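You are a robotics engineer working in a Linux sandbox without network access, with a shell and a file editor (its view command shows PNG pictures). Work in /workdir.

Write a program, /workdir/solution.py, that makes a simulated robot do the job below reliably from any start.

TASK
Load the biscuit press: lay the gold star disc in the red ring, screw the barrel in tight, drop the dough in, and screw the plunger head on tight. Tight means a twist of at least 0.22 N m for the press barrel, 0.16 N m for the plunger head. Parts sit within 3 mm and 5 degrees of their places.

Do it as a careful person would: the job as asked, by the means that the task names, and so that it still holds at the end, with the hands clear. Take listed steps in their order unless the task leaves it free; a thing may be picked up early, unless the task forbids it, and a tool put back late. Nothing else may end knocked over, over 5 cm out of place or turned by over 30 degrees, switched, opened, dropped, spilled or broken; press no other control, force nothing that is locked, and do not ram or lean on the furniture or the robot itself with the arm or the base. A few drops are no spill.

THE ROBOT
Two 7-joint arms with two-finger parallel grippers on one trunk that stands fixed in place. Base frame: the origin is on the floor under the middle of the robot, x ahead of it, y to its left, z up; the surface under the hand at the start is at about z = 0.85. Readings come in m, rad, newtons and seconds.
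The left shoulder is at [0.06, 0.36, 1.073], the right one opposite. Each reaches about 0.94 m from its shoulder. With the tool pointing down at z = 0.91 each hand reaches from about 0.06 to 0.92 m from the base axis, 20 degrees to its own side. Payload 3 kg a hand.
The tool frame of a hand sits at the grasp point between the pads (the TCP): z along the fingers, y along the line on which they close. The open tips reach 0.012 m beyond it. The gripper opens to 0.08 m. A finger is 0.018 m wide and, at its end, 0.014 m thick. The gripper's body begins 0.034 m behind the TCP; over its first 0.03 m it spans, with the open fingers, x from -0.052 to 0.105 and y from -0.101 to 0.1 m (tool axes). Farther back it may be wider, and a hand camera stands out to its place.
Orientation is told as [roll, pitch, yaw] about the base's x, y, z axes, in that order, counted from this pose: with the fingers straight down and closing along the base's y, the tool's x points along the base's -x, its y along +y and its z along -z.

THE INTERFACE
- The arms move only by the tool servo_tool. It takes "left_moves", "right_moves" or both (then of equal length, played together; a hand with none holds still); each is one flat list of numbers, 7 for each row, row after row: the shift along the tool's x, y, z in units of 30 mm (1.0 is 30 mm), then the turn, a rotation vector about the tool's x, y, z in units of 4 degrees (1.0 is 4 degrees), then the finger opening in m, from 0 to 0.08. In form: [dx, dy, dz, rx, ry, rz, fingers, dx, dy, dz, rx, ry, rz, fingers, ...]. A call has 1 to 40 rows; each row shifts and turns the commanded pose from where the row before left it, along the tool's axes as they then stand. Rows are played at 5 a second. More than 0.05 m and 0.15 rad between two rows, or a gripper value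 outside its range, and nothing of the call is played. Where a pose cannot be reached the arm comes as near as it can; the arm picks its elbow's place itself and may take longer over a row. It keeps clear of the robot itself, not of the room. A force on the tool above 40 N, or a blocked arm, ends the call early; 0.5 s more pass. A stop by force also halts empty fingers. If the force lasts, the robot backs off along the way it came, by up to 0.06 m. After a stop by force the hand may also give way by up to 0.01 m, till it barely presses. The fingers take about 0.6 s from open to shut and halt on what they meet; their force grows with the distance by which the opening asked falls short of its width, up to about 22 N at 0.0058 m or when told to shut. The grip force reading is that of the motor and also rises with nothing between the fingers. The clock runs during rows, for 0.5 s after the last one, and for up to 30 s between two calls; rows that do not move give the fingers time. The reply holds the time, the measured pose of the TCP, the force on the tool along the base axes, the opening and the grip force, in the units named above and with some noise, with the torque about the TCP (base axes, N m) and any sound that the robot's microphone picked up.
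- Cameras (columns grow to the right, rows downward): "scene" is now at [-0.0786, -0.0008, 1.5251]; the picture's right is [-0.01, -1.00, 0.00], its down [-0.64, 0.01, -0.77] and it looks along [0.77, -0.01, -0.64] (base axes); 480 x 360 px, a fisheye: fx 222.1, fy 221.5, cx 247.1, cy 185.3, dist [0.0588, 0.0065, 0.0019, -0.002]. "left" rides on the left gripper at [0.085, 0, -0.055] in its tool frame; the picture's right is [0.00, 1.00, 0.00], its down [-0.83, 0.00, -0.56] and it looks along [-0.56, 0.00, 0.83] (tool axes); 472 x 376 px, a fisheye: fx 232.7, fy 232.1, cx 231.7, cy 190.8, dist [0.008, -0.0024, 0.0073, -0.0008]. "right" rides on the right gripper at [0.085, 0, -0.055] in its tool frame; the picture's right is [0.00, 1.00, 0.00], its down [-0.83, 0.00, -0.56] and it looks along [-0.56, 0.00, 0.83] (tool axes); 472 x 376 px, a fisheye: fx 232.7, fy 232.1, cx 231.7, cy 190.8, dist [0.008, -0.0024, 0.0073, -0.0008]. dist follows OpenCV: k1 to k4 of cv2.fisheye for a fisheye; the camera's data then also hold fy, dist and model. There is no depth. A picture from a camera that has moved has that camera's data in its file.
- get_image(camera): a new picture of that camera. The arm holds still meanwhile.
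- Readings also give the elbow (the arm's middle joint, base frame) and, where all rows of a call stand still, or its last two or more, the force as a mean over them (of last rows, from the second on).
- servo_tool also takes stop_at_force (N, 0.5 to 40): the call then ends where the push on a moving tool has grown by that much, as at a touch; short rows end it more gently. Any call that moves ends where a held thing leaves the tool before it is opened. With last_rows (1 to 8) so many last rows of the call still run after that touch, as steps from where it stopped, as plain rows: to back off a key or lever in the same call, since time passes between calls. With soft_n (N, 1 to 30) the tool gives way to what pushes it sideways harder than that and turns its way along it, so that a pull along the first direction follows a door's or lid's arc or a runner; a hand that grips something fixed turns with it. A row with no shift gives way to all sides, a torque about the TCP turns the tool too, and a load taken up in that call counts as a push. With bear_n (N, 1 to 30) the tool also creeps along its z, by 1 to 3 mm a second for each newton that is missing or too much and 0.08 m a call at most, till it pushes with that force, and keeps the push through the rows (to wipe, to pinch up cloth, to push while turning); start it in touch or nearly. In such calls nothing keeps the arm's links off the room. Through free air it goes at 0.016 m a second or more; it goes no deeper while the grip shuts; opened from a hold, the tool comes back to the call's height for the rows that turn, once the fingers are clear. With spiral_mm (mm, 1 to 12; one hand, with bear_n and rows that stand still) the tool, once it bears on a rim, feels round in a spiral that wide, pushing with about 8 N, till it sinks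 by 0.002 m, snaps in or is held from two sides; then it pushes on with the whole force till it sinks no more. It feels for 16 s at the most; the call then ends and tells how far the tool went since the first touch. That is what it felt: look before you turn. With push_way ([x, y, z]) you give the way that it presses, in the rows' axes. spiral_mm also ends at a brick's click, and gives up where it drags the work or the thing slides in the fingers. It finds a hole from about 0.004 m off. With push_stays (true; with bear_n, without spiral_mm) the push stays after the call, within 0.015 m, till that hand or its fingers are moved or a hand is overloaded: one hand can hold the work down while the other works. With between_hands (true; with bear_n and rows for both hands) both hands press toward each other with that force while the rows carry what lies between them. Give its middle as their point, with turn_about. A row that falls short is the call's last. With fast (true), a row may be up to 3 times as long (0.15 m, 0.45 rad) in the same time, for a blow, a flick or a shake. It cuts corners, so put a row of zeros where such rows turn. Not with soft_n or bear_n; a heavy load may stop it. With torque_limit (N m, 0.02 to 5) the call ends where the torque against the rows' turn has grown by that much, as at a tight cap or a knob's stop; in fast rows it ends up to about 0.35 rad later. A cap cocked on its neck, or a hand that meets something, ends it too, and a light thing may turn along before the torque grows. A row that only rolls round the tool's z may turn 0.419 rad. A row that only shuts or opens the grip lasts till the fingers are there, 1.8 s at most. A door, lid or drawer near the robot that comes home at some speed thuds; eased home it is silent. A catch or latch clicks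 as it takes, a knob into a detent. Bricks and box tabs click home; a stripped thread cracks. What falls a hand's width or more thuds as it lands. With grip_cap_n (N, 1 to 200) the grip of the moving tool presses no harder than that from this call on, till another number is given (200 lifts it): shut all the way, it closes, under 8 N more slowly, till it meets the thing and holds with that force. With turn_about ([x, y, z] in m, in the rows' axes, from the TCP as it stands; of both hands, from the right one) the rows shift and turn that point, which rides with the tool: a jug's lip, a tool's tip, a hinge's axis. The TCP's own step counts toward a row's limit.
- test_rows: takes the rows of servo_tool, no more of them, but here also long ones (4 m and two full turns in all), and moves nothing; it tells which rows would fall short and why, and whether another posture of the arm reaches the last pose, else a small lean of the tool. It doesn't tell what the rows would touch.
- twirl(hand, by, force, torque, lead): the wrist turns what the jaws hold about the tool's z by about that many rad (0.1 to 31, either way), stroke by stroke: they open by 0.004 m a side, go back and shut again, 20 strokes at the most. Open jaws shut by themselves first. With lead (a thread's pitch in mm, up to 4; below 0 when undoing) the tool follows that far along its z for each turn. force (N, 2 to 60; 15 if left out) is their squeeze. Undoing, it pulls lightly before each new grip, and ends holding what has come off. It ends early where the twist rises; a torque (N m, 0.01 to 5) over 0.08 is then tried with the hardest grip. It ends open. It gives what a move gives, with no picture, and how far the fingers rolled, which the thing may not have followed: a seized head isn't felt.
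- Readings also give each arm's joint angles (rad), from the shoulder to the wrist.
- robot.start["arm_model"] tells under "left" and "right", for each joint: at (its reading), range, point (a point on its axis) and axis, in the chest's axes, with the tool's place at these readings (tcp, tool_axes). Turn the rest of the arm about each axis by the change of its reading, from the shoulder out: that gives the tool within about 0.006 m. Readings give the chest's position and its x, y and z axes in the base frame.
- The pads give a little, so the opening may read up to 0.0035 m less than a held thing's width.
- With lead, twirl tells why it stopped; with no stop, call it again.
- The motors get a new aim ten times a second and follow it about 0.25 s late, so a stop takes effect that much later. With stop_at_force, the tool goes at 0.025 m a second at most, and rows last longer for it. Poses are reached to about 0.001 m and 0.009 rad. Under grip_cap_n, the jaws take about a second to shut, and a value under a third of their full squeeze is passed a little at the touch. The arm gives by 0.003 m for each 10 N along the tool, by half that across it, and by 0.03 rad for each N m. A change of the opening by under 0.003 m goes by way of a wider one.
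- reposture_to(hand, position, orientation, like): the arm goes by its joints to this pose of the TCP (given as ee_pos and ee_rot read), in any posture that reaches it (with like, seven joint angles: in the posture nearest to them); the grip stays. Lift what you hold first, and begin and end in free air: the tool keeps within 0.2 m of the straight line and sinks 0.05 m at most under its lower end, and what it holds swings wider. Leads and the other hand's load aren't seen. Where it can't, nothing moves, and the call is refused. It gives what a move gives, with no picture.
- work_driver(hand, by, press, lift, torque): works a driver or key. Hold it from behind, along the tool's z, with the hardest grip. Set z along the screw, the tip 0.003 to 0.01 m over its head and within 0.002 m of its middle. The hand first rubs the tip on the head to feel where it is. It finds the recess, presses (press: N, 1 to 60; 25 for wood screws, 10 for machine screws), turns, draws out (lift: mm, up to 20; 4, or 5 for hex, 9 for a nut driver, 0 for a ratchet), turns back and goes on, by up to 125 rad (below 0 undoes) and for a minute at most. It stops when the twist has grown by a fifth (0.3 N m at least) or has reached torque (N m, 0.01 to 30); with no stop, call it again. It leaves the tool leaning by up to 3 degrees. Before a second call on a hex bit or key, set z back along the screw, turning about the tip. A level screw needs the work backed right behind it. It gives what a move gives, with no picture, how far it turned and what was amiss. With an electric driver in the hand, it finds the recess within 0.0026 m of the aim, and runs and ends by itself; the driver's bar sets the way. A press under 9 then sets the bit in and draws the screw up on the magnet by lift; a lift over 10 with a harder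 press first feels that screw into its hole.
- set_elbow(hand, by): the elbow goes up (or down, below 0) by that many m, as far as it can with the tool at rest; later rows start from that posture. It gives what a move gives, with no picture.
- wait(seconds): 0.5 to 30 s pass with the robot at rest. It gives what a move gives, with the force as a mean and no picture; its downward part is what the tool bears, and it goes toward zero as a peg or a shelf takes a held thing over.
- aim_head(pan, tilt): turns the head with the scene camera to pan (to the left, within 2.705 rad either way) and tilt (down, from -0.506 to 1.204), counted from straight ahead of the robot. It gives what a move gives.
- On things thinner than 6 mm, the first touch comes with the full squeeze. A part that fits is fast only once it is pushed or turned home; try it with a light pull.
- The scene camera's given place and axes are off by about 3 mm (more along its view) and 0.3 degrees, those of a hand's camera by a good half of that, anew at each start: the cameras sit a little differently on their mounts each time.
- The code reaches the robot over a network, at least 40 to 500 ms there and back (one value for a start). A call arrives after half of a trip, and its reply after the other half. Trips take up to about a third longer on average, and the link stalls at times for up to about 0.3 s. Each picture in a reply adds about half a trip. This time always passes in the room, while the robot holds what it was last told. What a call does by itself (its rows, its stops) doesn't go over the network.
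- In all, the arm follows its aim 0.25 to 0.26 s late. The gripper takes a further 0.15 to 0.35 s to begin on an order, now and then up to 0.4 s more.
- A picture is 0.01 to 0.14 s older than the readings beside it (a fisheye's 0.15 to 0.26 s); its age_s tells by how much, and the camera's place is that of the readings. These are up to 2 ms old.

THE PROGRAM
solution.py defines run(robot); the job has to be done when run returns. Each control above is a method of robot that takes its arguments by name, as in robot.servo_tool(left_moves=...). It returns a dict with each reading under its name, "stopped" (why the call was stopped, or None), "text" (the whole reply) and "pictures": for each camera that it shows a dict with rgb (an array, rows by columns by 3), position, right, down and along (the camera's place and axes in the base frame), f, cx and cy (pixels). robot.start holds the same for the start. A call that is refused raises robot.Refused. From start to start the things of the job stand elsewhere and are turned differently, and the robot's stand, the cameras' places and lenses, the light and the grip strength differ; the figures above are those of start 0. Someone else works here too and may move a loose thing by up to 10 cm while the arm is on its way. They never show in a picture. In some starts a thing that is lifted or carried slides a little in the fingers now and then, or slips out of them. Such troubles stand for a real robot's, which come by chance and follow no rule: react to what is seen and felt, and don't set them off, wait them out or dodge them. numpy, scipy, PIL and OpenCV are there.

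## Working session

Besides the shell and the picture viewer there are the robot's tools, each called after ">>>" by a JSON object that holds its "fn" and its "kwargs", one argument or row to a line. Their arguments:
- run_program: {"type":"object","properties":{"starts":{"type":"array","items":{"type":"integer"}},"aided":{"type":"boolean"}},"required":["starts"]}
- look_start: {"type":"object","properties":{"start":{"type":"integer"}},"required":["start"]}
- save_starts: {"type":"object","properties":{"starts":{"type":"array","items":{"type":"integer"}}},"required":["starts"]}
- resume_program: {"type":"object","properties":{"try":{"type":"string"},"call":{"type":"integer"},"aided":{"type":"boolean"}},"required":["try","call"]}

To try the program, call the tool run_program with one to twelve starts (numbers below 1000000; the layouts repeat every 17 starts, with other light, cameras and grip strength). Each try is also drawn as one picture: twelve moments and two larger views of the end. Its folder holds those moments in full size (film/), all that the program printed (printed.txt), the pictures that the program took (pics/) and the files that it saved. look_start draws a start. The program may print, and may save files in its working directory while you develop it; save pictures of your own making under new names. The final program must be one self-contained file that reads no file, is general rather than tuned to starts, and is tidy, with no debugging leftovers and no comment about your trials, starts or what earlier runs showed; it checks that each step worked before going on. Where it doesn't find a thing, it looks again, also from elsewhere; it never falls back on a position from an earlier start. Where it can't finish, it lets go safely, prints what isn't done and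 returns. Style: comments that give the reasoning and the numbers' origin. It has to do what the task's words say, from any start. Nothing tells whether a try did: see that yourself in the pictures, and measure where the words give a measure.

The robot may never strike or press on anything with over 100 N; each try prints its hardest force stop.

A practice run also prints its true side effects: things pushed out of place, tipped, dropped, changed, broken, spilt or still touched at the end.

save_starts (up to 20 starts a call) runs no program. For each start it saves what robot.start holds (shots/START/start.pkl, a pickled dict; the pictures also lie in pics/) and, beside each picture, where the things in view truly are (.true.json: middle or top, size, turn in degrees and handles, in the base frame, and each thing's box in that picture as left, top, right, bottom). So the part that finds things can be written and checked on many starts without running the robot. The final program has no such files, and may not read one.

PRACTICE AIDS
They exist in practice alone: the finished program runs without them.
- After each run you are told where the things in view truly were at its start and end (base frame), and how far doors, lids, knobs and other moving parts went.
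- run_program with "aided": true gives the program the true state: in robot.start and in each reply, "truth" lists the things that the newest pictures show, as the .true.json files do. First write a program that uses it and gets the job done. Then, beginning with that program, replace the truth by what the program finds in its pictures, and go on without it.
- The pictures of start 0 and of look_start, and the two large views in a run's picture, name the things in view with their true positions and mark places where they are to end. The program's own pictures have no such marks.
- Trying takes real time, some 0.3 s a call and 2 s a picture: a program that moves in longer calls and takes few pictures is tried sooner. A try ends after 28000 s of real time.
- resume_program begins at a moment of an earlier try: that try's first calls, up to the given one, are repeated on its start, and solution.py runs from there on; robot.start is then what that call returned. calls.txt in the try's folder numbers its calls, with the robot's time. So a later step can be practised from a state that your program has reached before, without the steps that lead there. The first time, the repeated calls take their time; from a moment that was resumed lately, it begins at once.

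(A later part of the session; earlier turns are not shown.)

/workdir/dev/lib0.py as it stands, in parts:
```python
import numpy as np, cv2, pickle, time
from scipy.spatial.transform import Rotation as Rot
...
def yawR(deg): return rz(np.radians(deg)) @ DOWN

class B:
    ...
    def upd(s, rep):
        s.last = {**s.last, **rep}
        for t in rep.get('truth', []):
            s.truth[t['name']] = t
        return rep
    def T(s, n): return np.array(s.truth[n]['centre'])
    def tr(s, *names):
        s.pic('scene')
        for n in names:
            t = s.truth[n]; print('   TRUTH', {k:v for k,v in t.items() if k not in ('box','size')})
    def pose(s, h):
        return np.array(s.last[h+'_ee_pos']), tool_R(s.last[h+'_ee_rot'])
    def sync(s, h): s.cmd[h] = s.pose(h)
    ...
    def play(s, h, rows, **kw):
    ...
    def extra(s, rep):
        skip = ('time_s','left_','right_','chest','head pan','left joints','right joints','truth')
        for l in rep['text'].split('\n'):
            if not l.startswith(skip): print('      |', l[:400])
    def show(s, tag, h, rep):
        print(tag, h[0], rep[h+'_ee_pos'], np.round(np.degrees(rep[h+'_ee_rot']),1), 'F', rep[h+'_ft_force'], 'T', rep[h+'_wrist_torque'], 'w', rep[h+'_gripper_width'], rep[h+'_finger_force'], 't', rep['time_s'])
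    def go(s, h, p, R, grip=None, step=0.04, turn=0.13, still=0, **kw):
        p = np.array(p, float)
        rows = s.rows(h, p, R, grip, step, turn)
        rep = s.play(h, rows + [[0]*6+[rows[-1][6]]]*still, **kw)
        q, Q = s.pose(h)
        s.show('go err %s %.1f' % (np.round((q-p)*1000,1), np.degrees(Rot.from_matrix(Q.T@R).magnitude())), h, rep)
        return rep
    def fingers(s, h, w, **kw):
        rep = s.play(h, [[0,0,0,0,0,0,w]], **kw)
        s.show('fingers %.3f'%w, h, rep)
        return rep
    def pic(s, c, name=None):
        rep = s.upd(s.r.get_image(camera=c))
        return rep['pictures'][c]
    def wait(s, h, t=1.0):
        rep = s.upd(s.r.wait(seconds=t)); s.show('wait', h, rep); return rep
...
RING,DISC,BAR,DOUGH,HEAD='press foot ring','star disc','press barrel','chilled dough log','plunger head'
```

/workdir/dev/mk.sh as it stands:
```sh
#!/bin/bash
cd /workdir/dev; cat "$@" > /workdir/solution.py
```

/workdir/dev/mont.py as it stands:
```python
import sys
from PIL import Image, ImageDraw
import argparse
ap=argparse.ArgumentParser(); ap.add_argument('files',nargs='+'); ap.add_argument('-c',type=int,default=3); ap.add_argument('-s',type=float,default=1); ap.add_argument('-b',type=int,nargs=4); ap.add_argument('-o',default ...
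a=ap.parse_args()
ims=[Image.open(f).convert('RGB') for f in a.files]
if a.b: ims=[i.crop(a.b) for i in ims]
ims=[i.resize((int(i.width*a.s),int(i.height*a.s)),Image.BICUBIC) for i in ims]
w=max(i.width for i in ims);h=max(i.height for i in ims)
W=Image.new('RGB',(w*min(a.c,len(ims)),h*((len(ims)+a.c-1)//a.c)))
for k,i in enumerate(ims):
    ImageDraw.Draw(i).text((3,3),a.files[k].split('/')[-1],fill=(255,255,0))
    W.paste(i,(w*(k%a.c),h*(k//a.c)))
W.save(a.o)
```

```bash
cd /workdir; head -62 runs/004_start0/printed.txt | cut -c1-230; python3 dev/mont.py $(ls runs/004_start0/pics/*.png | grep -v 000_ | grep -v scene) -s 1 -c 4
```

```text
[0.145, -0.297, 0.159, 2.264, 0.051, 1.173, 0.278]
go err [0.7 0.1 0. ] 0.1 l [0.6447, 0.2741, 0.95] [  0.    0.  -88.9] F [0.1, -0.3, -0.6] T [-0.03, 0.03, 0.04] w 0.0801 0.1 t 3.4
[0.079, 0.272, 0.07, 2.04, -0.024, 0.831, -1.389]
   TRUTH {'name': 'star disc', 'centre': [0.644, 0.274, 0.873], 'yaw': -89.0, 'tilt': 0, 'foot_top_z': [0.872, 0.875]}
go err [ 0.5 -0.6 -0.6] 0.1 l [0.6445, 0.2734, 0.8799] [  0.    0.  -88.9] F [-0.2, -0.4, -0.3] T [0.02, 0.02, 0.01] w 0.07 0.0 t 5.4
fingers 0.000 l [0.6445, 0.2734, 0.88] [  0.    0.  -88.9] F [0.2, 0.8, -0.5] T [0.0, -0.02, 0.0] w 0.0542 10.6 t 7.2
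go err [ 0.  -0.4  0.2] 0.1 l [0.644, 0.2736, 1.0002] [  0.    0.  -88.9] F [0.0, -1.1, -0.3] T [0.02, -0.01, 0.0] w 0.0542 10.0 t 8.8
   TRUTH {'name': 'star disc', 'centre': [0.644, 0.274, 0.993], 'yaw': -89.0, 'tilt': 0, 'foot_top_z': [0.992, 0.995]}
   TRUTH {'name': 'press foot ring', 'centre': [0.621, 0.069, 0.863], 'yaw': -72.0, 'tilt': 0, 'foot_top_z': [0.85, 0.877]}
go err [0.5 0.2 0.4] 0.1 l [0.6215, 0.0692, 1.0004] [  0.    0.  -88.9] F [-0.2, -0.2, 0.1] T [0.01, 0.02, 0.02] w 0.0542 10.8 t 11.2
   TRUTH {'name': 'star disc', 'centre': [0.621, 0.07, 0.994], 'yaw': -89.0, 'tilt': 0, 'foot_top_z': [0.992, 0.995]}
   TRUTH {'name': 'press foot ring', 'centre': [0.621, 0.069, 0.863], 'yaw': -72.0, 'tilt': 0, 'foot_top_z': [0.85, 0.877]}
go err [ 0.9 -1.1 -0.1] 0.1 l [0.6219, 0.0679, 0.8999] [  0.    0.  -88.9] F [0.0, 0.2, -0.7] T [0.03, 0.02, 0.01] w 0.0542 10.9 t 13.0
   TRUTH {'name': 'star disc', 'centre': [0.622, 0.069, 0.893], 'yaw': -89.0, 'tilt': 0, 'foot_top_z': [0.892, 0.895]}
      | stopped in row 8 (left hand): the force on the tool changed by as much as was asked; the commanded pose now lies on the row's line, as far along as the tool got
go err [ 0.4 -0.1  9.1] 0.1 l [0.6214, 0.0689, 0.8891] [  0.    0.  -88.9] F [0.7, -0.2, 0.7] T [0.02, -0.01, 0.01] w 0.0542 10.6 t 15.6
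   TRUTH {'name': 'star disc', 'centre': [0.621, 0.07, 0.883], 'yaw': -89.0, 'tilt': 0, 'foot_top_z': [0.881, 0.884]}
   TRUTH {'name': 'press foot ring', 'centre': [0.622, 0.069, 0.863], 'yaw': -72.0, 'tilt': 0, 'foot_top_z': [0.85, 0.877]}
fingers 0.065 l [0.6214, 0.0689, 0.8891] [  0.    0.  -88.9] F [-0.9, 0.4, 0.6] T [0.0, 0.0, 0.05] w 0.0654 0.0 t 17.1
go err [-0.3  0.   0.5] 0.1 l [0.6207, 0.069, 0.9305] [  0.    0.  -88.9] F [-0.7, 0.5, -0.1] T [-0.01, -0.02, -0.03] w 0.0799 0.0 t 18.7
   TRUTH {'name': 'star disc', 'centre': [0.622, 0.068, 0.863], 'yaw': -89.0, 'tilt': 0, 'foot_top_z': [0.862, 0.865]}
   TRUTH {'name': 'press foot ring', 'centre': [0.622, 0.069, 0.863], 'yaw': -72.0, 'tilt': 0, 'foot_top_z': [0.85, 0.877]}
go err [-0.5 -0.2  0.2] 0.1 l [0.6205, 0.0688, 1.0502] [  0.    0.  -88.9] F [0.9, -0.3, -0.6] T [0.0, 0.04, 0.01] w 0.0799 0.1 t 20.4
go err [-0.3  0.8  0. ] 0.2 l [0.4997, 0.3008, 1.1] [-0.2  0.1  0. ] F [0.4, -0.4, 0.7] T [0.05, 0.02, 0.01] w 0.0799 0.2 t 23.5
go err [-0.5  0.3  0.2] 0.2 r [0.5585, -0.1927, 1.0202] [ 0.   0.1 60.1] F [0.5, 0.3, -0.4] T [-0.02, 0.02, 0.03] w 0.0801 0.1 t 26.4
   TRUTH {'name': 'press barrel', 'centre': [0.559, -0.193, 0.905], 'yaw': -160.0, 'tilt': 0, 'foot_top_z': [0.85, 0.96]}
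go err [-0.6  0.3  0.1] 0.2 r [0.5584, -0.1927, 1.0201] [ 0.   0.1 60.2] F [0.5, 0.1, -0.1] T [0.02, 0.01, 0.02] w 0.0801 0.1 t 27.8
   TRUTH {'name': 'press barrel', 'centre': [0.559, -0.193, 0.905], 'yaw': -160.0, 'tilt': 0, 'foot_top_z': [0.85, 0.96]}
go err [0.4 0.8 0.2] 0.2 r [0.5594, -0.1922, 0.9452] [ 0.   0.1 60.2] F [-0.2, -0.4, 0.3] T [0.0, -0.01, 0.01] w 0.0801 0.0 t 29.7
fingers 0.000 r [0.5593, -0.1923, 0.9452] [ 0.   0.1 60.2] F [0.1, 0.7, 0.2] T [0.03, 0.0, 0.04] w 0.055 21.9 t 31.7
go err [ 0.  -0.5  0.1] 0.3 r [0.559, -0.1935, 1.0801] [ 0.1  0.2 60.2] F [0.4, 0.0, -2.8] T [-0.01, 0.01, 0.03] w 0.055 22.1 t 33.3
wait r [0.5588, -0.1935, 1.0812] [ 0.   0.1 60.2] F [0.2, -1.3, -1.0] T [0.0, 0.03, 0.01] w 0.055 21.9 t 34.9
go err [-1.7 -1.8  0.3] 0.1 r [0.6203, 0.0672, 1.0803] [ 0.   0.  60.1] F [0.3, 0.1, -1.2] T [0.04, 0.02, 0.04] w 0.055 21.6 t 36.9
   TRUTH {'name': 'press foot ring', 'centre': [0.622, 0.069, 0.863], 'yaw': -72.0, 'tilt': 0, 'foot_top_z': [0.85, 0.877]}
   TRUTH {'name': 'press barrel', 'centre': [0.62, 0.067, 1.039], 'yaw': -160.0, 'tilt': 0, 'foot_top_z': [0.984, 1.094]}
go err [ 0.  -1.   1.3] 0.2 r [0.622, 0.068, 0.9863] [ 0.  -0.1 60.1] F [0.2, 0.7, -1.3] T [0.02, 0.02, 0.02] w 0.055 21.4 t 38.7
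      | stopped in row 11 (right hand): the force on the tool changed by as much as was asked; the commanded pose now lies on the row's line, as far along as the tool got
go err [ 0.   0.  14.1] 0.1 r [0.622, 0.069, 0.9691] [ 0.   0.  60.1] F [-0.2, -0.6, 0.2] T [-0.05, 0.01, 0.0] w 0.055 22.0 t 41.6
   TRUTH {'name': 'press foot ring', 'centre': [0.621, 0.068, 0.864], 'yaw': -72.0, 'tilt': 0, 'foot_top_z': [0.85, 0.877]}
   TRUTH {'name': 'press barrel', 'centre': [0.621, 0.068, 0.929], 'yaw': -160.0, 'tilt': 0, 'foot_top_z': [0.874, 0.984]}
   TRUTH {'name': 'star disc', 'centre': [0.622, 0.068, 0.864], 'yaw': -89.0, 'tilt': 0, 'foot_top_z': [0.862, 0.865]}
turn r [0.6224, 0.0688, 0.9689] [ 0.   0.  37.7] F [-2.2, -1.6, 6.6] T [-0.04, 0.11, 0.05] w 0.055 22.3 t 43.2
   TRUTH {'name': 'press foot ring', 'centre': [0.622, 0.068, 0.863], 'yaw': -74.0, 'tilt': 0, 'foot_top_z': [0.85, 0.877]}
   TRUTH {'name': 'press barrel', 'centre': [0.622, 0.068, 0.929], 'yaw': 177.0, 'tilt': 0, 'foot_top_z': [0.874, 0.984]}
turn r [0.6224, 0.0686, 0.9687] [ 0.  -0.2 14.8] F [0.6, -0.2, 4.0] T [-0.07, 0.06, -0.01] w 0.055 21.9 t 44.6
   TRUTH {'name': 'press foot ring', 'centre': [0.622, 0.068, 0.864], 'yaw': -74.0, 'tilt': 0, 'foot_top_z': [0.85, 0.877]}
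   TRUTH {'name': 'press barrel', 'centre': [0.622, 0.068, 0.929], 'yaw': 154.0, 'tilt': 0, 'foot_top_z': [0.874, 0.984]}
turn r [0.6224, 0.0693, 0.9687] [ 0.  -0.3 -7.5] F [-0.5, -0.2, 5.3] T [-0.04, 0.06, 0.02] w 0.055 21.6 t 46.0
   TRUTH {'name': 'press foot ring', 'centre': [0.622, 0.069, 0.864], 'yaw': -75.0, 'tilt': 0, 'foot_top_z': [0.85, 0.877]}
   TRUTH {'name': 'press barrel', 'centre': [0.622, 0.069, 0.928], 'yaw': 132.0, 'tilt': 0, 'foot_top_z': [0.873, 0.983]}
turn r [0.6231, 0.0698, 0.9684] [  0.   -0.1 -30. ] F [1.8, -0.5, 4.9] T [-0.11, -0.1, 0.01] w 0.055 21.9 t 47.4
   TRUTH {'name': 'press foot ring', 'centre': [0.622, 0.07, 0.864], 'yaw': -78.0, 'tilt': 0, 'foot_top_z': [0.85, 0.877]}
   TRUTH {'name': 'press barrel', 'centre': [0.622, 0.07, 0.928], 'yaw': 110.0, 'tilt': 0, 'foot_top_z': [0.873, 0.983]}
turn r [0.6228, 0.0695, 0.9682] [  0.1  -0.1 -52.7] F [1.1, -0.8, 6.4] T [-0.09, 0.05, -0.01] w 0.055 21.9 t 48.8
   TRUTH {'name': 'press foot ring', 'centre': [0.622, 0.07, 0.863], 'yaw': -78.0, 'tilt': 0, 'foot_top_z': [0.85, 0.877]}
   TRUTH {'name': 'press barrel', 'centre': [0.622, 0.07, 0.928], 'yaw': 87.0, 'tilt': 0, 'foot_top_z': [0.873, 0.983]}
turn r [0.6225, 0.069, 0.9682] [  0.1  -0.1 -74.8] F [1.4, -0.6, 5.9] T [-0.1, 0.12, -0.01] w 0.055 22.4 t 50.1
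   TRUTH {'name': 'press foot ring', 'centre': [0.622, 0.07, 0.864], 'yaw': -78.0, 'tilt': 0, 'foot_top_z': [0.85, 0.877]}
   TRUTH {'name': 'press barrel', 'centre': [0.622, 0.07, 0.928], 'yaw': 65.0, 'tilt': 0, 'foot_top_z': [0.873, 0.983]}
turn r [0.622, 0.0691, 0.968] [ -0.1   0.3 -97.7] F [0.8, -1.4, 5.6] T [0.03, -0.03, 0.06] w 0.055 22.3 t 51.6
   TRUTH {'name': 'press foot ring', 'centre': [0.622, 0.07, 0.864], 'yaw': -78.0, 'tilt': 0, 'foot_top_z': [0.85, 0.877]}
   TRUTH {'name': 'press barrel', 'centre': [0.622, 0.07, 0.928], 'yaw': 42.0, 'tilt': 0, 'foot_top_z': [0.873, 0.983]}
```

View /tmp/m.png

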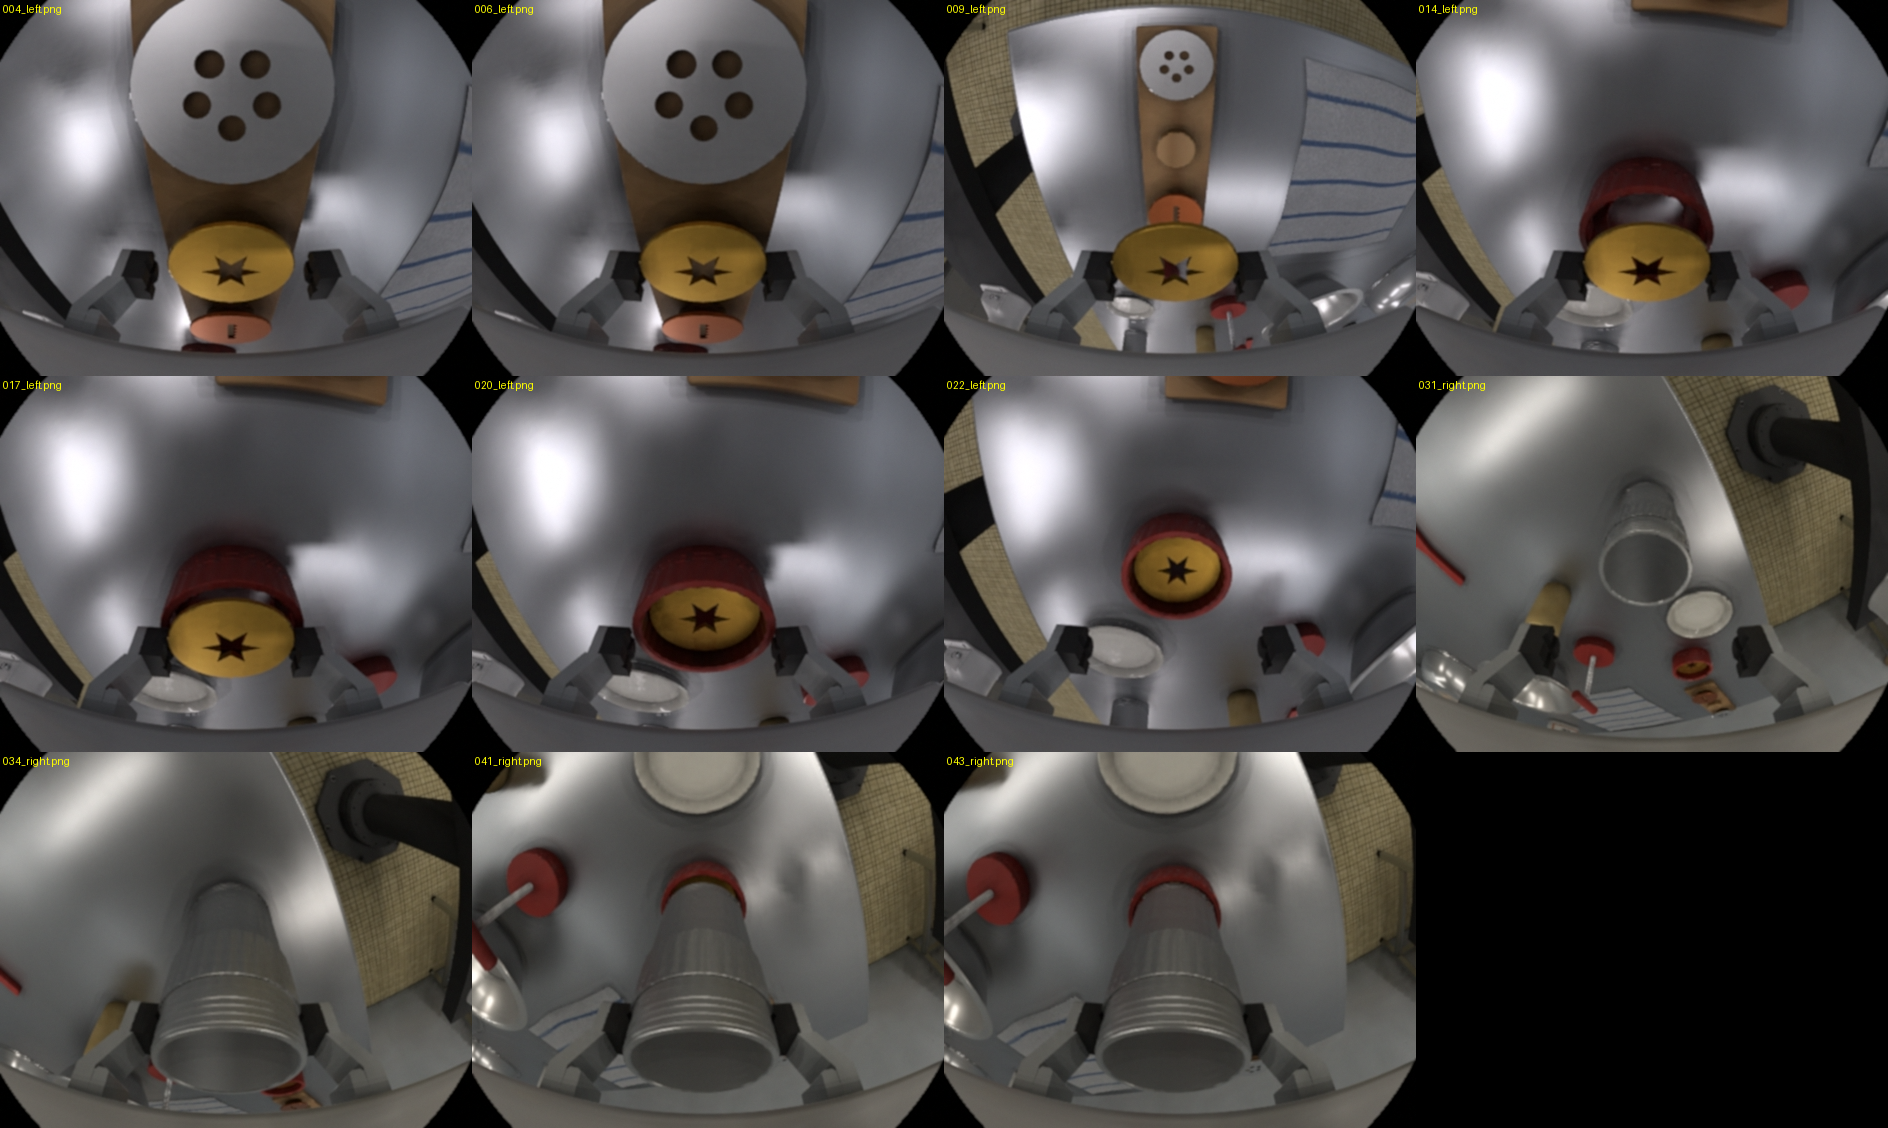

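```bash
cd /workdir/dev; tail -3 ../runs/004_start0/calls.txt; cat > e3.py <<'EOF'
def run(robot):
    b = B(robot); h='right'
    b.fingers(h,0.07)
    p,R=b.pose(h)
    R=yawR(100); 
    b.go(h,p,yawR(0),turn=0.4);b.go(h,p,R,turn=0.4); b.tr(RING,BAR)
    b.fingers(h,0.0)
    for k in range(2):
        rep=b.play(h,[[0,0,0,0,0,3.75,0]]*6,bear_n=8); b.show('turn',h,rep); b.tr(RING,BAR)
    for k in range(3):
        rep=b.upd(robot.twirl(hand=h,by=3.14,force=15,lead=3)); b.extra(rep); b.show('twirl',h,rep); b.tr(RING,BAR)
EOF
./mk.sh lib0.py e3.py
```

```text
55 51.7 s get_image
56 53.1 s servo_tool
57 53.2 s get_image
```

>>> {"fn": "resume_program", "kwargs": {
  "try": "004_start0",
  "call": 56,
  "aided": true
}}

```text
start 0: the program ran to its end; ended at 136 s after 15 calls; force stops 0; side effects: none; picture: runs/005_start0/film.png
truly, at the start (base frame, m): press foot ring middle [0.621, 0.069, 0.863], turned -72.0 degrees; star disc middle [0.644, 0.274, 0.873], turned -89.0 degrees; chilled dough log middle [0.717, -0.154, 0.885], turned -179.0 degrees; press barrel middle [0.559, -0.193, 0.905], turned -160.0 degrees; plunger head middle [0.746, -0.034, 0.902], turned 75.0 degrees; ribbon disc middle [0.645, 0.202, 0.873], turned -89.0 degrees; disc stand middle [0.644, 0.274, 0.861], turned -89.0 degrees; flower disc middle [0.643, 0.346, 0.873], turned -89.0 degrees; dough dish middle [0.568, -0.035, 0.857], turned -90.0 degrees
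truly, at the end (base frame, m): press foot ring middle [0.621, 0.067, 0.863], turned 140.0 degrees; star disc middle [0.62, 0.068, 0.863], turned 122.0 degrees; chilled dough log middle [0.717, -0.154, 0.885], turned -179.0 degrees; press barrel middle [0.621, 0.067, 0.926], turned 27.0 degrees; plunger head middle [0.746, -0.034, 0.902], turned 75.0 degrees; dough dish middle [0.568, -0.035, 0.857], turned -90.0 degrees; ribbon disc middle [0.645, 0.202, 0.873], turned -89.0 degrees; disc stand middle [0.644, 0.274, 0.861], turned -89.0 degrees; flower disc middle [0.643, 0.346, 0.873], turned -89.0 degrees; tapered steel bowl middle [0.91, -0.03, 0.88], turned -90.0 degrees; drying cloth middle [0.902, 0.239, 0.851]
, -0.3] T [0.04, -0.03, -0.01] w 0.07 0.0 t 55.5
go err [-0.6  0.2 -1.3] 0.4 r [0.6211, 0.0696, 0.9631] [-1.000e-01  2.000e-01  1.003e+02] F [-0.2, -0.3, -0.4] T [0.0, -0.04, 0.01] w 0.07 0.0 t 57.2
   TRUTH {'name': 'press foot ring', 'centre': [0.623, 0.071, 0.863], 'yaw': -81.0, 'tilt': 0, 'foot_top_z': [0.85, 0.877]}
   TRUTH {'name': 'press barrel', 'centre': [0.623, 0.071, 0.928], 'yaw': 27.0, 'tilt': 0, 'foot_top_z': [0.873, 0.983]}
fingers 0.000 r [0.6214, 0.0694, 0.963] [  0.    0.2 100. ] F [0.5, -0.5, 0.1] T [0.01, 0.01, 0.01] w 0.0551 22.0 t 59.3
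turn r [0.6216, 0.0694, 0.9623] [ 0.  -0.1 10. ] F [1.2, -0.6, 8.4] T [-0.04, 0.04, -0.04] w 0.0551 21.7 t 61.1
   TRUTH {'name': 'press foot ring', 'centre': [0.623, 0.07, 0.864], 'yaw': -86.0, 'tilt': 0, 'foot_top_z': [0.85, 0.877]}
   TRUTH {'name': 'press barrel', 'centre': [0.623, 0.07, 0.927], 'yaw': -63.0, 'tilt': 0, 'foot_top_z': [0.872, 0.982]}
turn r [0.6216, 0.069, 0.9616] [  0.2  -0.2 -80. ] F [0.6, -2.0, 8.1] T [-0.01, 0.16, -0.02] w 0.0551 22.0 t 63.1
   TRUTH {'name': 'press foot ring', 'centre': [0.622, 0.068, 0.864], 'yaw': -92.0, 'tilt': 0, 'foot_top_z': [0.85, 0.877]}
   TRUTH {'name': 'press barrel', 'centre': [0.622, 0.068, 0.926], 'yaw': -153.0, 'tilt': 0, 'foot_top_z': [0.871, 0.981]}
      | fingers rolled: 3.142
      | strokes: 3
twirl r [0.6208, 0.0693, 0.9614] [ -0.1   0.2 -80.3] F [0.5, -0.5, 0.0] T [-0.03, -0.01, -0.02] w 0.07 0.0 t 90.8
   TRUTH {'name': 'press foot ring', 'centre': [0.621, 0.07, 0.863], 'yaw': 98.0, 'tilt': 0, 'foot_top_z': [0.85, 0.877]}
   TRUTH {'name': 'press barrel', 'centre': [0.621, 0.07, 0.926], 'yaw': 27.0, 'tilt': 0, 'foot_top_z': [0.871, 0.981]}
      | fingers rolled: 3.142
      | strokes: 2
twirl r [0.621, 0.0683, 0.9609] [  0.    0.1 -80.5] F [0.8, -0.1, -0.4] T [-0.01, -0.04, 0.0] w 0.07 0.0 t 109.3
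   TRUTH {'name': 'press foot ring', 'centre': [0.621, 0.068, 0.863], 'yaw': -66.0, 'tilt': 0, 'foot_top_z': [0.85, 0.877]}
   TRUTH {'name': 'press barrel', 'centre': [0.621, 0.068, 0.926], 'yaw': -153.0, 'tilt': 0, 'foot_top_z': [0.871, 0.981]}
      | fingers rolled: 3.142
      | strokes: 3
twirl r [0.6207, 0.0678, 0.9607] [ 0.2 -0.3 99.5] F [-0.9, -0.8, -0.3] T [0.02, 0.03, 0.0] w 0.07 0.0 t 136.3
   TRUTH {'name': 'press foot ring', 'centre': [0.621, 0.067, 0.863], 'yaw': 140.0, 'tilt': 0, 'foot_top_z': [0.85, 0.877]}
   TRUTH {'name': 'press barrel', 'centre': [0.621, 0.067, 0.926], 'yaw': 27.0, 'tilt': 0, 'foot_top_z': [0.871, 0.981]}
```

```bash
cd /workdir/dev; tail -1 ../runs/005_start0/calls.txt; cat > e3.py <<'EOF'
np.set_printoptions(suppress=True)
def run(robot):
    b = B(robot); h='right'
    for k in range(5):
        r=b.T(RING)
        b.fingers(h,0.07)
        p,R=b.pose(h); p[:2]=r[:2]; p[2]=b.truth[BAR]['foot_top_z'][1]-0.016
        b.go(h,p,yawR(0),turn=0.14);b.go(h,p,yawR(100),turn=0.14,still=1)
        b.fingers(h,0.0)
        for j in range(2):
            rep=b.play(h,[[0,0,0,0,0,3.75,0]]*6,bear_n=12,torque_limit=0.3); b.show('turn',h,rep); b.tr(RING,BAR)
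EOF
./mk.sh lib0.py e3.py
```

```text
71 136.4 s get_image
```

>>> {"fn": "resume_program", "kwargs": {
  "try": "005_start0",
  "call": 71,
  "aided": true
}}

```text
start 0: the program ran to its end; ended at 199 s after 40 calls; force stops 0; side effects: press barrel is still touched; picture: runs/006_start0/film.png
truly, at the start (base frame, m): press foot ring middle [0.621, 0.069, 0.863], turned -72.0 degrees; star disc middle [0.644, 0.274, 0.873], turned -89.0 degrees; chilled dough log middle [0.717, -0.154, 0.885], turned -179.0 degrees; press barrel middle [0.559, -0.193, 0.905], turned -160.0 degrees; plunger head middle [0.746, -0.034, 0.902], turned 75.0 degrees; ribbon disc middle [0.645, 0.202, 0.873], turned -89.0 degrees; disc stand middle [0.644, 0.274, 0.861], turned -89.0 degrees; flower disc middle [0.643, 0.346, 0.873], turned -89.0 degrees; dough dish middle [0.568, -0.035, 0.857], turned -90.0 degrees
truly, at the end (base frame, m): press foot ring middle [0.624, 0.071, 0.863], turned -59.0 degrees; chilled dough log middle [0.717, -0.154, 0.885], turned -179.0 degrees; press barrel middle [0.624, 0.071, 0.92], turned -152.0 degrees; plunger head middle [0.746, -0.034, 0.902], turned 75.0 degrees; ribbon disc middle [0.645, 0.202, 0.873], turned -89.0 degrees; dough dish middle [0.568, -0.035, 0.857], turned -90.0 degrees; disc stand middle [0.644, 0.274, 0.861], turned -89.0 degrees; flower disc middle [0.643, 0.346, 0.873], turned -89.0 degrees; tapered steel bowl middle [0.91, -0.03, 0.88], turned -90.0 degrees; drying cloth middle [0.902, 0.239, 0.851]
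0.921], 'yaw': -152.0, 'tilt': 0, 'foot_top_z': [0.866, 0.977]}
fingers 0.070 r [0.6238, 0.0725, 0.9529] [  0.2   0.1 -79.9] F [0.7, -0.3, -0.5] T [-0.01, -0.03, 0.02] w 0.0702 0.1 t 173.2
go err [-0.7 -1.1 -8.3] 0.2 r [0.6233, 0.0709, 0.9517] [0.  0.2 0. ] F [-1.0, 0.5, -0.4] T [0.0, 0.03, -0.04] w 0.0702 0.1 t 175.8
go err [-1.5 -0.4 -8.6] 0.5 r [0.6225, 0.0716, 0.9514] [ 0.2  0.3 99.7] F [-0.2, -0.7, -0.1] T [0.0, 0.0, 0.0] w 0.0702 0.0 t 179.2
fingers 0.000 r [0.6227, 0.0716, 0.9516] [ 0.2  0.3 99.6] F [0.6, 0.4, 0.4] T [0.03, 0.04, 0.01] w 0.0553 21.6 t 181.0
turn r [0.6231, 0.0723, 0.9509] [ 0.1 -0.2  9.5] F [-2.8, -1.1, 10.8] T [0.12, 0.06, 0.04] w 0.0553 22.2 t 182.8
   TRUTH {'name': 'press foot ring', 'centre': [0.623, 0.072, 0.864], 'yaw': 127.0, 'tilt': 0, 'foot_top_z': [0.85, 0.877]}
   TRUTH {'name': 'press barrel', 'centre': [0.623, 0.072, 0.921], 'yaw': 118.0, 'tilt': 0, 'foot_top_z': [0.866, 0.976]}
turn r [0.6246, 0.0723, 0.9499] [  0.1   0.1 -80.2] F [-1.3, -0.1, 9.7] T [0.08, -0.14, 0.1] w 0.0553 22.0 t 184.9
   TRUTH {'name': 'press foot ring', 'centre': [0.624, 0.072, 0.863], 'yaw': 121.0, 'tilt': 0, 'foot_top_z': [0.85, 0.877]}
   TRUTH {'name': 'press barrel', 'centre': [0.624, 0.072, 0.92], 'yaw': 28.0, 'tilt': 0, 'foot_top_z': [0.865, 0.975]}
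fingers 0.070 r [0.6246, 0.072, 0.95] [  0.1   0.1 -80.3] F [0.0, -0.4, 0.4] T [-0.02, 0.02, 0.01] w 0.07 0.1 t 186.8
go err [-1.9 -1.8 -7.2] 0.7 r [0.6221, 0.0702, 0.9518] [-0.5  0.5  0.1] F [-0.2, -0.2, -0.3] T [0.03, 0.01, 0.0] w 0.07 0.1 t 189.6
go err [-0.9 -1.9 -7.5] 0.4 r [0.6231, 0.0701, 0.9515] [ 0.4  0.  99.9] F [-0.5, 0.6, 0.1] T [0.02, 0.01, 0.01] w 0.07 0.1 t 193.0
fingers 0.000 r [0.6227, 0.0706, 0.9519] [ 0.3  0.1 99.8] F [0.6, 0.4, 0.5] T [0.06, 0.01, 0.03] w 0.055 21.7 t 194.7
turn r [0.6239, 0.0718, 0.9518] [ 0.1  0.  10. ] F [-0.8, -1.5, 12.1] T [0.1, -0.06, 0.02] w 0.055 21.8 t 196.6
   TRUTH {'name': 'press foot ring', 'centre': [0.625, 0.072, 0.863], 'yaw': 31.0, 'tilt': 0, 'foot_top_z': [0.85, 0.877]}
   TRUTH {'name': 'press barrel', 'centre': [0.625, 0.072, 0.92], 'yaw': -62.0, 'tilt': 0, 'foot_top_z': [0.865, 0.975]}
turn r [0.624, 0.0722, 0.9516] [  0.   0. -80.] F [-1.9, -0.6, 12.1] T [0.12, -0.1, 0.1] w 0.055 22.0 t 198.7
   TRUTH {'name': 'press foot ring', 'centre': [0.624, 0.071, 0.863], 'yaw': -59.0, 'tilt': 0, 'foot_top_z': [0.85, 0.877]}
   TRUTH {'name': 'press barrel', 'centre': [0.624, 0.071, 0.92], 'yaw': -152.0, 'tilt': 0, 'foot_top_z': [0.865, 0.975]}
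```

```bash
cd /workdir/dev; tail -1 ../runs/006_start0/calls.txt; sed -i 's/^import numpy as np, cv2, pickle, time/import numpy as np, cv2, pickle, time\nnp.set_printoptions(suppress=True)/' lib0.py; cat > e3.py <<'EOF'
def run(robot):
    b = B(robot); h='right'
    b.fingers(h,0.07); b.wait(h); b.sync(h); b.tr(RING)
    r=b.T(RING)
    p,R=b.pose(h); p[:2]=r[:2]; p[2]=0.955
    b.go(h,p,yawR(0),turn=0.14);b.go(h,p,yawR(100),turn=0.14,still=1)
    b.fingers(h,0.0)
    for F,lims in ((12,(0.08,0.12)),(29,(0.15,0.2,0.25,0.3))):
        for lim in lims:
            rep=b.play(h,[[0,0,0,0,0,0,0]]*5+[[0,0,0,0,0,0.75,0]]*8,bear_n=F,torque_limit=lim); b.show('turn %d %.2f'%(F,lim),h,rep); 
            b.pic('scene'); print('   ring',b.truth[RING]['yaw'],'bar',b.truth[BAR]['yaw'], 'rel', (b.truth[BAR]['yaw']-b.truth[RING]['yaw'])%360)
EOF
./mk.sh lib0.py e3.py
```

```text
111 198.8 s get_image
```

>>> {"fn": "resume_program", "kwargs": {
  "try": "006_start0",
  "call": 111,
  "aided": true
}}

```text
start 0: the program ran to its end; ended at 223 s after 18 calls; force stops 1, the hardest at 40 N; side effects: press barrel is still touched; picture: runs/007_start0/film.png
truly, at the start (base frame, m): press foot ring middle [0.621, 0.069, 0.863], turned -72.0 degrees; star disc middle [0.644, 0.274, 0.873], turned -89.0 degrees; chilled dough log middle [0.717, -0.154, 0.885], turned -179.0 degrees; press barrel middle [0.559, -0.193, 0.905], turned -160.0 degrees; plunger head middle [0.746, -0.034, 0.902], turned 75.0 degrees; ribbon disc middle [0.645, 0.202, 0.873], turned -89.0 degrees; disc stand middle [0.644, 0.274, 0.861], turned -89.0 degrees; flower disc middle [0.643, 0.346, 0.873], turned -89.0 degrees; dough dish middle [0.568, -0.035, 0.857],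 turned -90.0 degrees
truly, at the end (base frame, m): press foot ring middle [0.631, 0.078, 0.864], turned -75.0 degrees; chilled dough log middle [0.717, -0.154, 0.885], turned -179.0 degrees; press barrel middle [0.631, 0.078, 0.92], turned -169.0 degrees; plunger head middle [0.746, -0.034, 0.902], turned 75.0 degrees; ribbon disc middle [0.645, 0.202, 0.873], turned -89.0 degrees; dough dish middle [0.568, -0.035, 0.857], turned -90.0 degrees; disc stand middle [0.644, 0.274, 0.861], turned -89.0 degrees; flower disc middle [0.643, 0.346, 0.873], turned -89.0 degrees; tapered steel bowl middle [0.91, -0.03, 0.88], turned -90.0 degrees; drying cloth middle [0.902, 0.239, 0.851]
4
wait r [0.6242, 0.072, 0.9522] [ -0.1   0.  -79.9] F [0.2, 0.1, -0.4] T [0.0, -0.03, -0.02] w 0.0701 0.2 t 202.0
   TRUTH {'name': 'press foot ring', 'centre': [0.624, 0.072, 0.863], 'yaw': -60.0, 'tilt': 0, 'foot_top_z': [0.85, 0.877]}
go err [-1.3 -0.8 -7.8] 0.5 r [0.6227, 0.0712, 0.9472] [-0.3  0.3 -0.1] F [0.0, -0.1, -0.7] T [0.05, 0.03, -0.04] w 0.0701 0.1 t 204.8
go err [-1.5 -1.7 -7.8] 0.3 r [0.6225, 0.0703, 0.9472] [ 0.2  0.  99.8] F [-0.2, 0.3, 0.2] T [0.03, 0.02, 0.02] w 0.0701 0.0 t 208.2
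fingers 0.000 r [0.6227, 0.0703, 0.9471] [ 0.3  0.  99.7] F [0.6, -0.5, 0.2] T [0.02, 0.04, 0.04] w 0.0548 22.1 t 210.0
      | stopped in row 7 (right hand): the torque grew by the amount asked; the commanded pose is now the measured one
turn 12 0.08 r [0.6231, 0.0704, 0.9467] [ 0.1  0.  99.2] F [-0.2, 0.3, -0.1] T [-0.02, 0.02, 0.0] w 0.0553 22.2 t 211.9
   ring -60.0 bar -152.0 rel 268.0
      | stopped in row 8 (right hand): the torque grew by the amount asked; the commanded pose is now the measured one
turn 12 0.12 r [0.6241, 0.0724, 0.9464] [-0.2 -0.2 92.5] F [-1.0, 0.4, 0.8] T [0.01, 0.04, -0.02] w 0.0553 21.4 t 214.5
   ring -66.0 bar -159.0 rel 267.0
      | stops so far: 1, the hardest at 40 N
      | stopped in row 6 (right hand): the force on the tool passed its limit at 40 N (the readings are from after the stop); the commanded pose is now the measured one
turn 29 0.15 r [0.6253, 0.0731, 0.942] [-0.4 -0.6 92.6] F [-1.8, -1.2, 1.3] T [-0.01, 0.01, 0.0] w 0.0553 21.8 t 216.3
   ring -67.0 bar -159.0 rel 268.0
      | stops so far: 1, the hardest at 40 N
      | stopped in row 8 (right hand): the torque grew by the amount asked; the commanded pose is now the measured one
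turn 29 0.20 r [0.6268, 0.0744, 0.9411] [-0.4 -0.8 90.8] F [-0.6, -2.1, 0.9] T [-0.01, 0.13, 0.03] w 0.0553 21.6 t 218.5
   ring -67.0 bar -162.0 rel 265.0
      | stops so far: 1, the hardest at 40 N
      | stopped in row 8 (right hand): the torque grew by the amount asked; the commanded pose is now the measured one
turn 29 0.25 r [0.6288, 0.0757, 0.9409] [-0.4 -0.9 88.2] F [-1.0, -0.5, 1.5] T [0.01, 0.02, 0.04] w 0.0553 22.0 t 220.8
   ring -70.0 bar -164.0 rel 266.0
      | stops so far: 1, the hardest at 40 N
      | stopped in row 8 (right hand): the torque grew by the amount asked; the commanded pose is now the measured one
turn 29 0.30 r [0.6307, 0.0774, 0.9411] [-0.3 -1.1 82.9] F [-1.5, 0.3, 2.4] T [-0.1, 0.02, 0.01] w 0.0553 21.0 t 223.2
   ring -75.0 bar -169.0 rel 266.0
```

```bash
cd /workdir; grep -v TRUTH runs/006_start0/printed.txt | cut -c1-170 | head -24; echo; head -4 runs/005_start0/printed.txt | cut -c1-170;  head -3 runs/007_start0/printed.txt | cut -c1-170; grep TRUTH runs/006_start0/printed.txt | cut -c18-140
```

```text
fingers 0.070 r [0.6217, 0.0693, 0.9604] [ 0.1  0.6 39.5] F [-0.5, -0.1, -0.8] T [-0.02, 0.0, 0.0] w 0.0694 0.0 t 134.0
go err [-0.4  0.6  0.1] 0.2 r [0.6216, 0.0706, 0.9651] [ 0.  -0.1  0.1] F [-0.2, 0.2, 0.2] T [-0.02, 0.0, 0.01] w 0.0694 0.0 t 135.6
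go err [-0.4  0.8  0.2] 0.5 r [0.6216, 0.0708, 0.9652] [ -0.3   0.3 100.2] F [0.0, -1.1, -0.3] T [0.02, -0.01, 0.0] w 0.0694 0.1 t 139.0
fingers 0.000 r [0.6217, 0.0708, 0.9652] [ -0.3   0.3 100.1] F [1.1, 0.9, -0.3] T [0.01, 0.05, 0.02] w 0.0553 22.1 t 140.7
turn r [0.6227, 0.0704, 0.9643] [-0.2 -0.5 10.2] F [-1.1, -1.6, 11.3] T [-0.11, 0.11, 0.05] w 0.0553 21.2 t 142.6
turn r [0.6226, 0.0705, 0.9634] [  0.1  -0.3 -79.8] F [-0.8, -2.0, 11.5] T [-0.07, 0.1, -0.02] w 0.0553 21.8 t 144.6
fingers 0.070 r [0.6226, 0.0704, 0.9634] [  0.1  -0.2 -79.8] F [-0.1, -0.7, -0.7] T [0.06, -0.01, -0.03] w 0.0702 0.1 t 146.4
go err [-0.9 -0.6 -6.1] 0.4 r [0.6221, 0.0704, 0.9569] [ 0.3 -0.2  0.3] F [0.6, -0.9, -0.4] T [-0.01, 0.0, -0.02] w 0.0702 0.0 t 149.0
go err [-0.2  0.7 -6.7] 0.3 r [0.6228, 0.0717, 0.9563] [-0.1 -0.3 99.9] F [-0.8, 0.0, -1.1] T [-0.03, 0.0, 0.03] w 0.0702 0.0 t 152.4
fingers 0.000 r [0.6226, 0.0717, 0.9563] [-0.1 -0.3 99.8] F [0.2, -0.3, 0.4] T [0.04, 0.0, -0.04] w 0.0549 21.8 t 154.1
turn r [0.624, 0.0719, 0.9558] [ 0.  -0.6 10. ] F [-1.3, -0.3, 12.2] T [-0.23, -0.08, -0.03] w 0.0549 21.2 t 155.9
turn r [0.6233, 0.0716, 0.9549] [  0.1   0.  -79.9] F [-0.7, -2.9, 13.1] T [-0.12, 0.2, -0.02] w 0.0549 22.1 t 157.9
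fingers 0.070 r [0.6233, 0.0717, 0.9549] [  0.2   0.  -79.8] F [0.5, -0.1, -0.8] T [0.03, 0.0, 0.01] w 0.0701 0.1 t 159.8
go err [-0.1  0.  -7.4] 0.2 r [0.6229, 0.072, 0.9546] [0.  0.2 0.1] F [-0.9, -0.1, -0.4] T [-0.01, 0.0, -0.02] w 0.0701 0.0 t 162.4
go err [-0.5 -0.8 -8.1] 0.1 r [0.6225, 0.0712, 0.9539] [  0.   -0.1 100.1] F [-0.4, -0.8, -0.6] T [0.0, 0.0, 0.01] w 0.0701 0.0 t 165.8
fingers 0.000 r [0.6225, 0.0712, 0.9541] [ -0.1  -0.1 100. ] F [0.1, 0.2, -0.1] T [0.02, 0.01, 0.0] w 0.0551 22.1 t 167.7
turn r [0.6235, 0.0728, 0.9535] [ 0.  -0.4 10. ] F [-2.5, -0.4, 9.9] T [-0.18, -0.1, 0.01] w 0.0551 21.9 t 169.6
turn r [0.6238, 0.0725, 0.9529] [  0.3   0.3 -79.9] F [-0.1, 1.3, 11.1] T [-0.16, 0.21, -0.07] w 0.0551 22.1 t 171.5
fingers 0.070 r [0.6238, 0.0725, 0.9529] [  0.2   0.1 -79.9] F [0.7, -0.3, -0.5] T [-0.01, -0.03, 0.02] w 0.0702 0.1 t 173.2
go err [-0.7 -1.1 -8.3] 0.2 r [0.6233, 0.0709, 0.9517] [0.  0.2 0. ] F [-1.0, 0.5, -0.4] T [0.0, 0.03, -0.04] w 0.0702 0.1 t 175.8
go err [-1.5 -0.4 -8.6] 0.5 r [0.6225, 0.0716, 0.9514] [ 0.2  0.3 99.7] F [-0.2, -0.7, -0.1] T [0.0, 0.0, 0.0] w 0.0702 0.0 t 179.2
fingers 0.000 r [0.6227, 0.0716, 0.9516] [ 0.2  0.3 99.6] F [0.6, 0.4, 0.4] T [0.03, 0.04, 0.01] w 0.0553 21.6 t 181.0
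turn r [0.6231, 0.0723, 0.9509] [ 0.1 -0.2  9.5] F [-2.8, -1.1, 10.8] T [0.12, 0.06, 0.04] w 0.0553 22.2 t 182.8
turn r [0.6246, 0.0723, 0.9499] [  0.1   0.1 -80.2] F [-1.3, -0.1, 9.7] T [0.08, -0.14, 0.1] w 0.0553 22.0 t 184.9

fingers 0.070 r [0.6217, 0.0694, 0.9644] [   0.    -0.2 -113.8] F [-0.5, 0.0, -0.1] T [0.01, -0.01, 0.02] w 0.07 0.2 t 53.9
go err [-0.2 -0.2 -1.9] 0.5 r [0.6215, 0.0692, 0.9625] [-0.5  0.   0.2] F [0.9, -0.8, -0.3] T [0.04, -0.03, -0.01] w 0.07 0.0 t 55.5
go err [-0.6  0.2 -1.3] 0.4 r [0.6211, 0.0696, 0.9631] [-1.000e-01  2.000e-01  1.003e+02] F [-0.2, -0.3, -0.4] T [0.0, -0.04, 0.01] w 0.07 0.0 t 57.2
   TRUTH {'name': 'press foot ring', 'centre': [0.623, 0.071, 0.863], 'yaw': -81.0, 'tilt': 0, 'foot_top_z': [0.85, 0.877]}
fingers 0.070 r [0.6242, 0.072, 0.9522] [ -0.1   0.  -79.9] F [-0.5, -0.1, -0.8] T [-0.02, 0.0, 0.0] w 0.0701 0.0 t 200.4
wait r [0.6242, 0.072, 0.9522] [ -0.1   0.  -79.9] F [0.2, 0.1, -0.4] T [0.0, -0.03, -0.02] w 0.0701 0.2 t 202.0
   TRUTH {'name': 'press foot ring', 'centre': [0.624, 0.072, 0.863], 'yaw': -60.0, 'tilt': 0, 'foot_top_z': [0.85, 0.877]}
 'press foot ring', 'centre': [0.622, 0.07, 0.863], 'yaw': 138.0, 'tilt': 0, 'foot_top_z': [0.85, 0.877]}
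 'press barrel', 'centre': [0.622, 0.07, 0.925], 'yaw': -62.0, 'tilt': 0, 'foot_top_z': [0.87, 0.98]}
 'press foot ring', 'centre': [0.623, 0.071, 0.863], 'yaw': 137.0, 'tilt': 0, 'foot_top_z': [0.85, 0.877]}
 'press barrel', 'centre': [0.623, 0.071, 0.924], 'yaw': -152.0, 'tilt': 0, 'foot_top_z': [0.869, 0.979]}
 'press foot ring', 'centre': [0.623, 0.072, 0.863], 'yaw': 135.0, 'tilt': 0, 'foot_top_z': [0.85, 0.877]}
 'press barrel', 'centre': [0.623, 0.072, 0.924], 'yaw': 118.0, 'tilt': 0, 'foot_top_z': [0.869, 0.979]}
 'press foot ring', 'centre': [0.623, 0.072, 0.863], 'yaw': 135.0, 'tilt': 0, 'foot_top_z': [0.85, 0.877]}
 'press barrel', 'centre': [0.623, 0.072, 0.923], 'yaw': 28.0, 'tilt': 0, 'foot_top_z': [0.868, 0.978]}
 'press foot ring', 'centre': [0.624, 0.073, 0.864], 'yaw': 131.0, 'tilt': 0, 'foot_top_z': [0.85, 0.877]}
 'press barrel', 'centre': [0.624, 0.073, 0.922], 'yaw': -62.0, 'tilt': 0, 'foot_top_z': [0.867, 0.977]}
 'press foot ring', 'centre': [0.624, 0.072, 0.864], 'yaw': 130.0, 'tilt': 0, 'foot_top_z': [0.85, 0.877]}
 'press barrel', 'centre': [0.624, 0.072, 0.921], 'yaw': -152.0, 'tilt': 0, 'foot_top_z': [0.866, 0.977]}
 'press foot ring', 'centre': [0.623, 0.072, 0.864], 'yaw': 127.0, 'tilt': 0, 'foot_top_z': [0.85, 0.877]}
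 'press barrel', 'centre': [0.623, 0.072, 0.921], 'yaw': 118.0, 'tilt': 0, 'foot_top_z': [0.866, 0.976]}
 'press foot ring', 'centre': [0.624, 0.072, 0.863], 'yaw': 121.0, 'tilt': 0, 'foot_top_z': [0.85, 0.877]}
 'press barrel', 'centre': [0.624, 0.072, 0.92], 'yaw': 28.0, 'tilt': 0, 'foot_top_z': [0.865, 0.975]}
 'press foot ring', 'centre': [0.625, 0.072, 0.863], 'yaw': 31.0, 'tilt': 0, 'foot_top_z': [0.85, 0.877]}
 'press barrel', 'centre': [0.625, 0.072, 0.92], 'yaw': -62.0, 'tilt': 0, 'foot_top_z': [0.865, 0.975]}
 'press foot ring', 'centre': [0.624, 0.071, 0.863], 'yaw': -59.0, 'tilt': 0, 'foot_top_z': [0.85, 0.877]}
 'press barrel', 'centre': [0.624, 0.071, 0.92], 'yaw': -152.0, 'tilt': 0, 'foot_top_z': [0.865, 0.975]}
```

```bash
cd /workdir/dev; tail -1 ../runs/007_start0/calls.txt; cat > e3.py <<'EOF'
def mean(b,h,n=6):
    T=[];F=[]
    for i in range(n):
        rep=b.upd(b.r.wait(seconds=0.5)); T.append(rep[h+'_wrist_torque']); F.append(rep[h+'_ft_force'])
    print('   Tz',[t[2] for t in T],'F',np.round(np.mean(F,0),1),'T',np.round(np.mean(T,0),2))
def run(robot):
    b = B(robot); h='right'
    mean(b,h)
    def rel():
        b.pic('scene'); print('   ring',b.truth[RING]['yaw'],b.truth[RING]['centre'],'bar',b.truth[BAR]['yaw'], 'rel', (b.truth[BAR]['yaw']-b.truth[RING]['yaw'])%360)
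    for F,lims in ((28,(0.5,0.4,0.35,0.3,0.27,0.24)),):
        for lim in lims:
            rep=b.play(h,[[0,0,0,0,0,0,0]]*5+[[0,0,0,0,0,0.25,0]]*15,bear_n=F,torque_limit=lim); b.show('turn %d %.2f'%(F,lim),h,rep)
            if not rep['stopped']: mean(b,h)
            rel()
EOF
./mk.sh lib0.py e3.py
```

```text
129 223.3 s get_image
```

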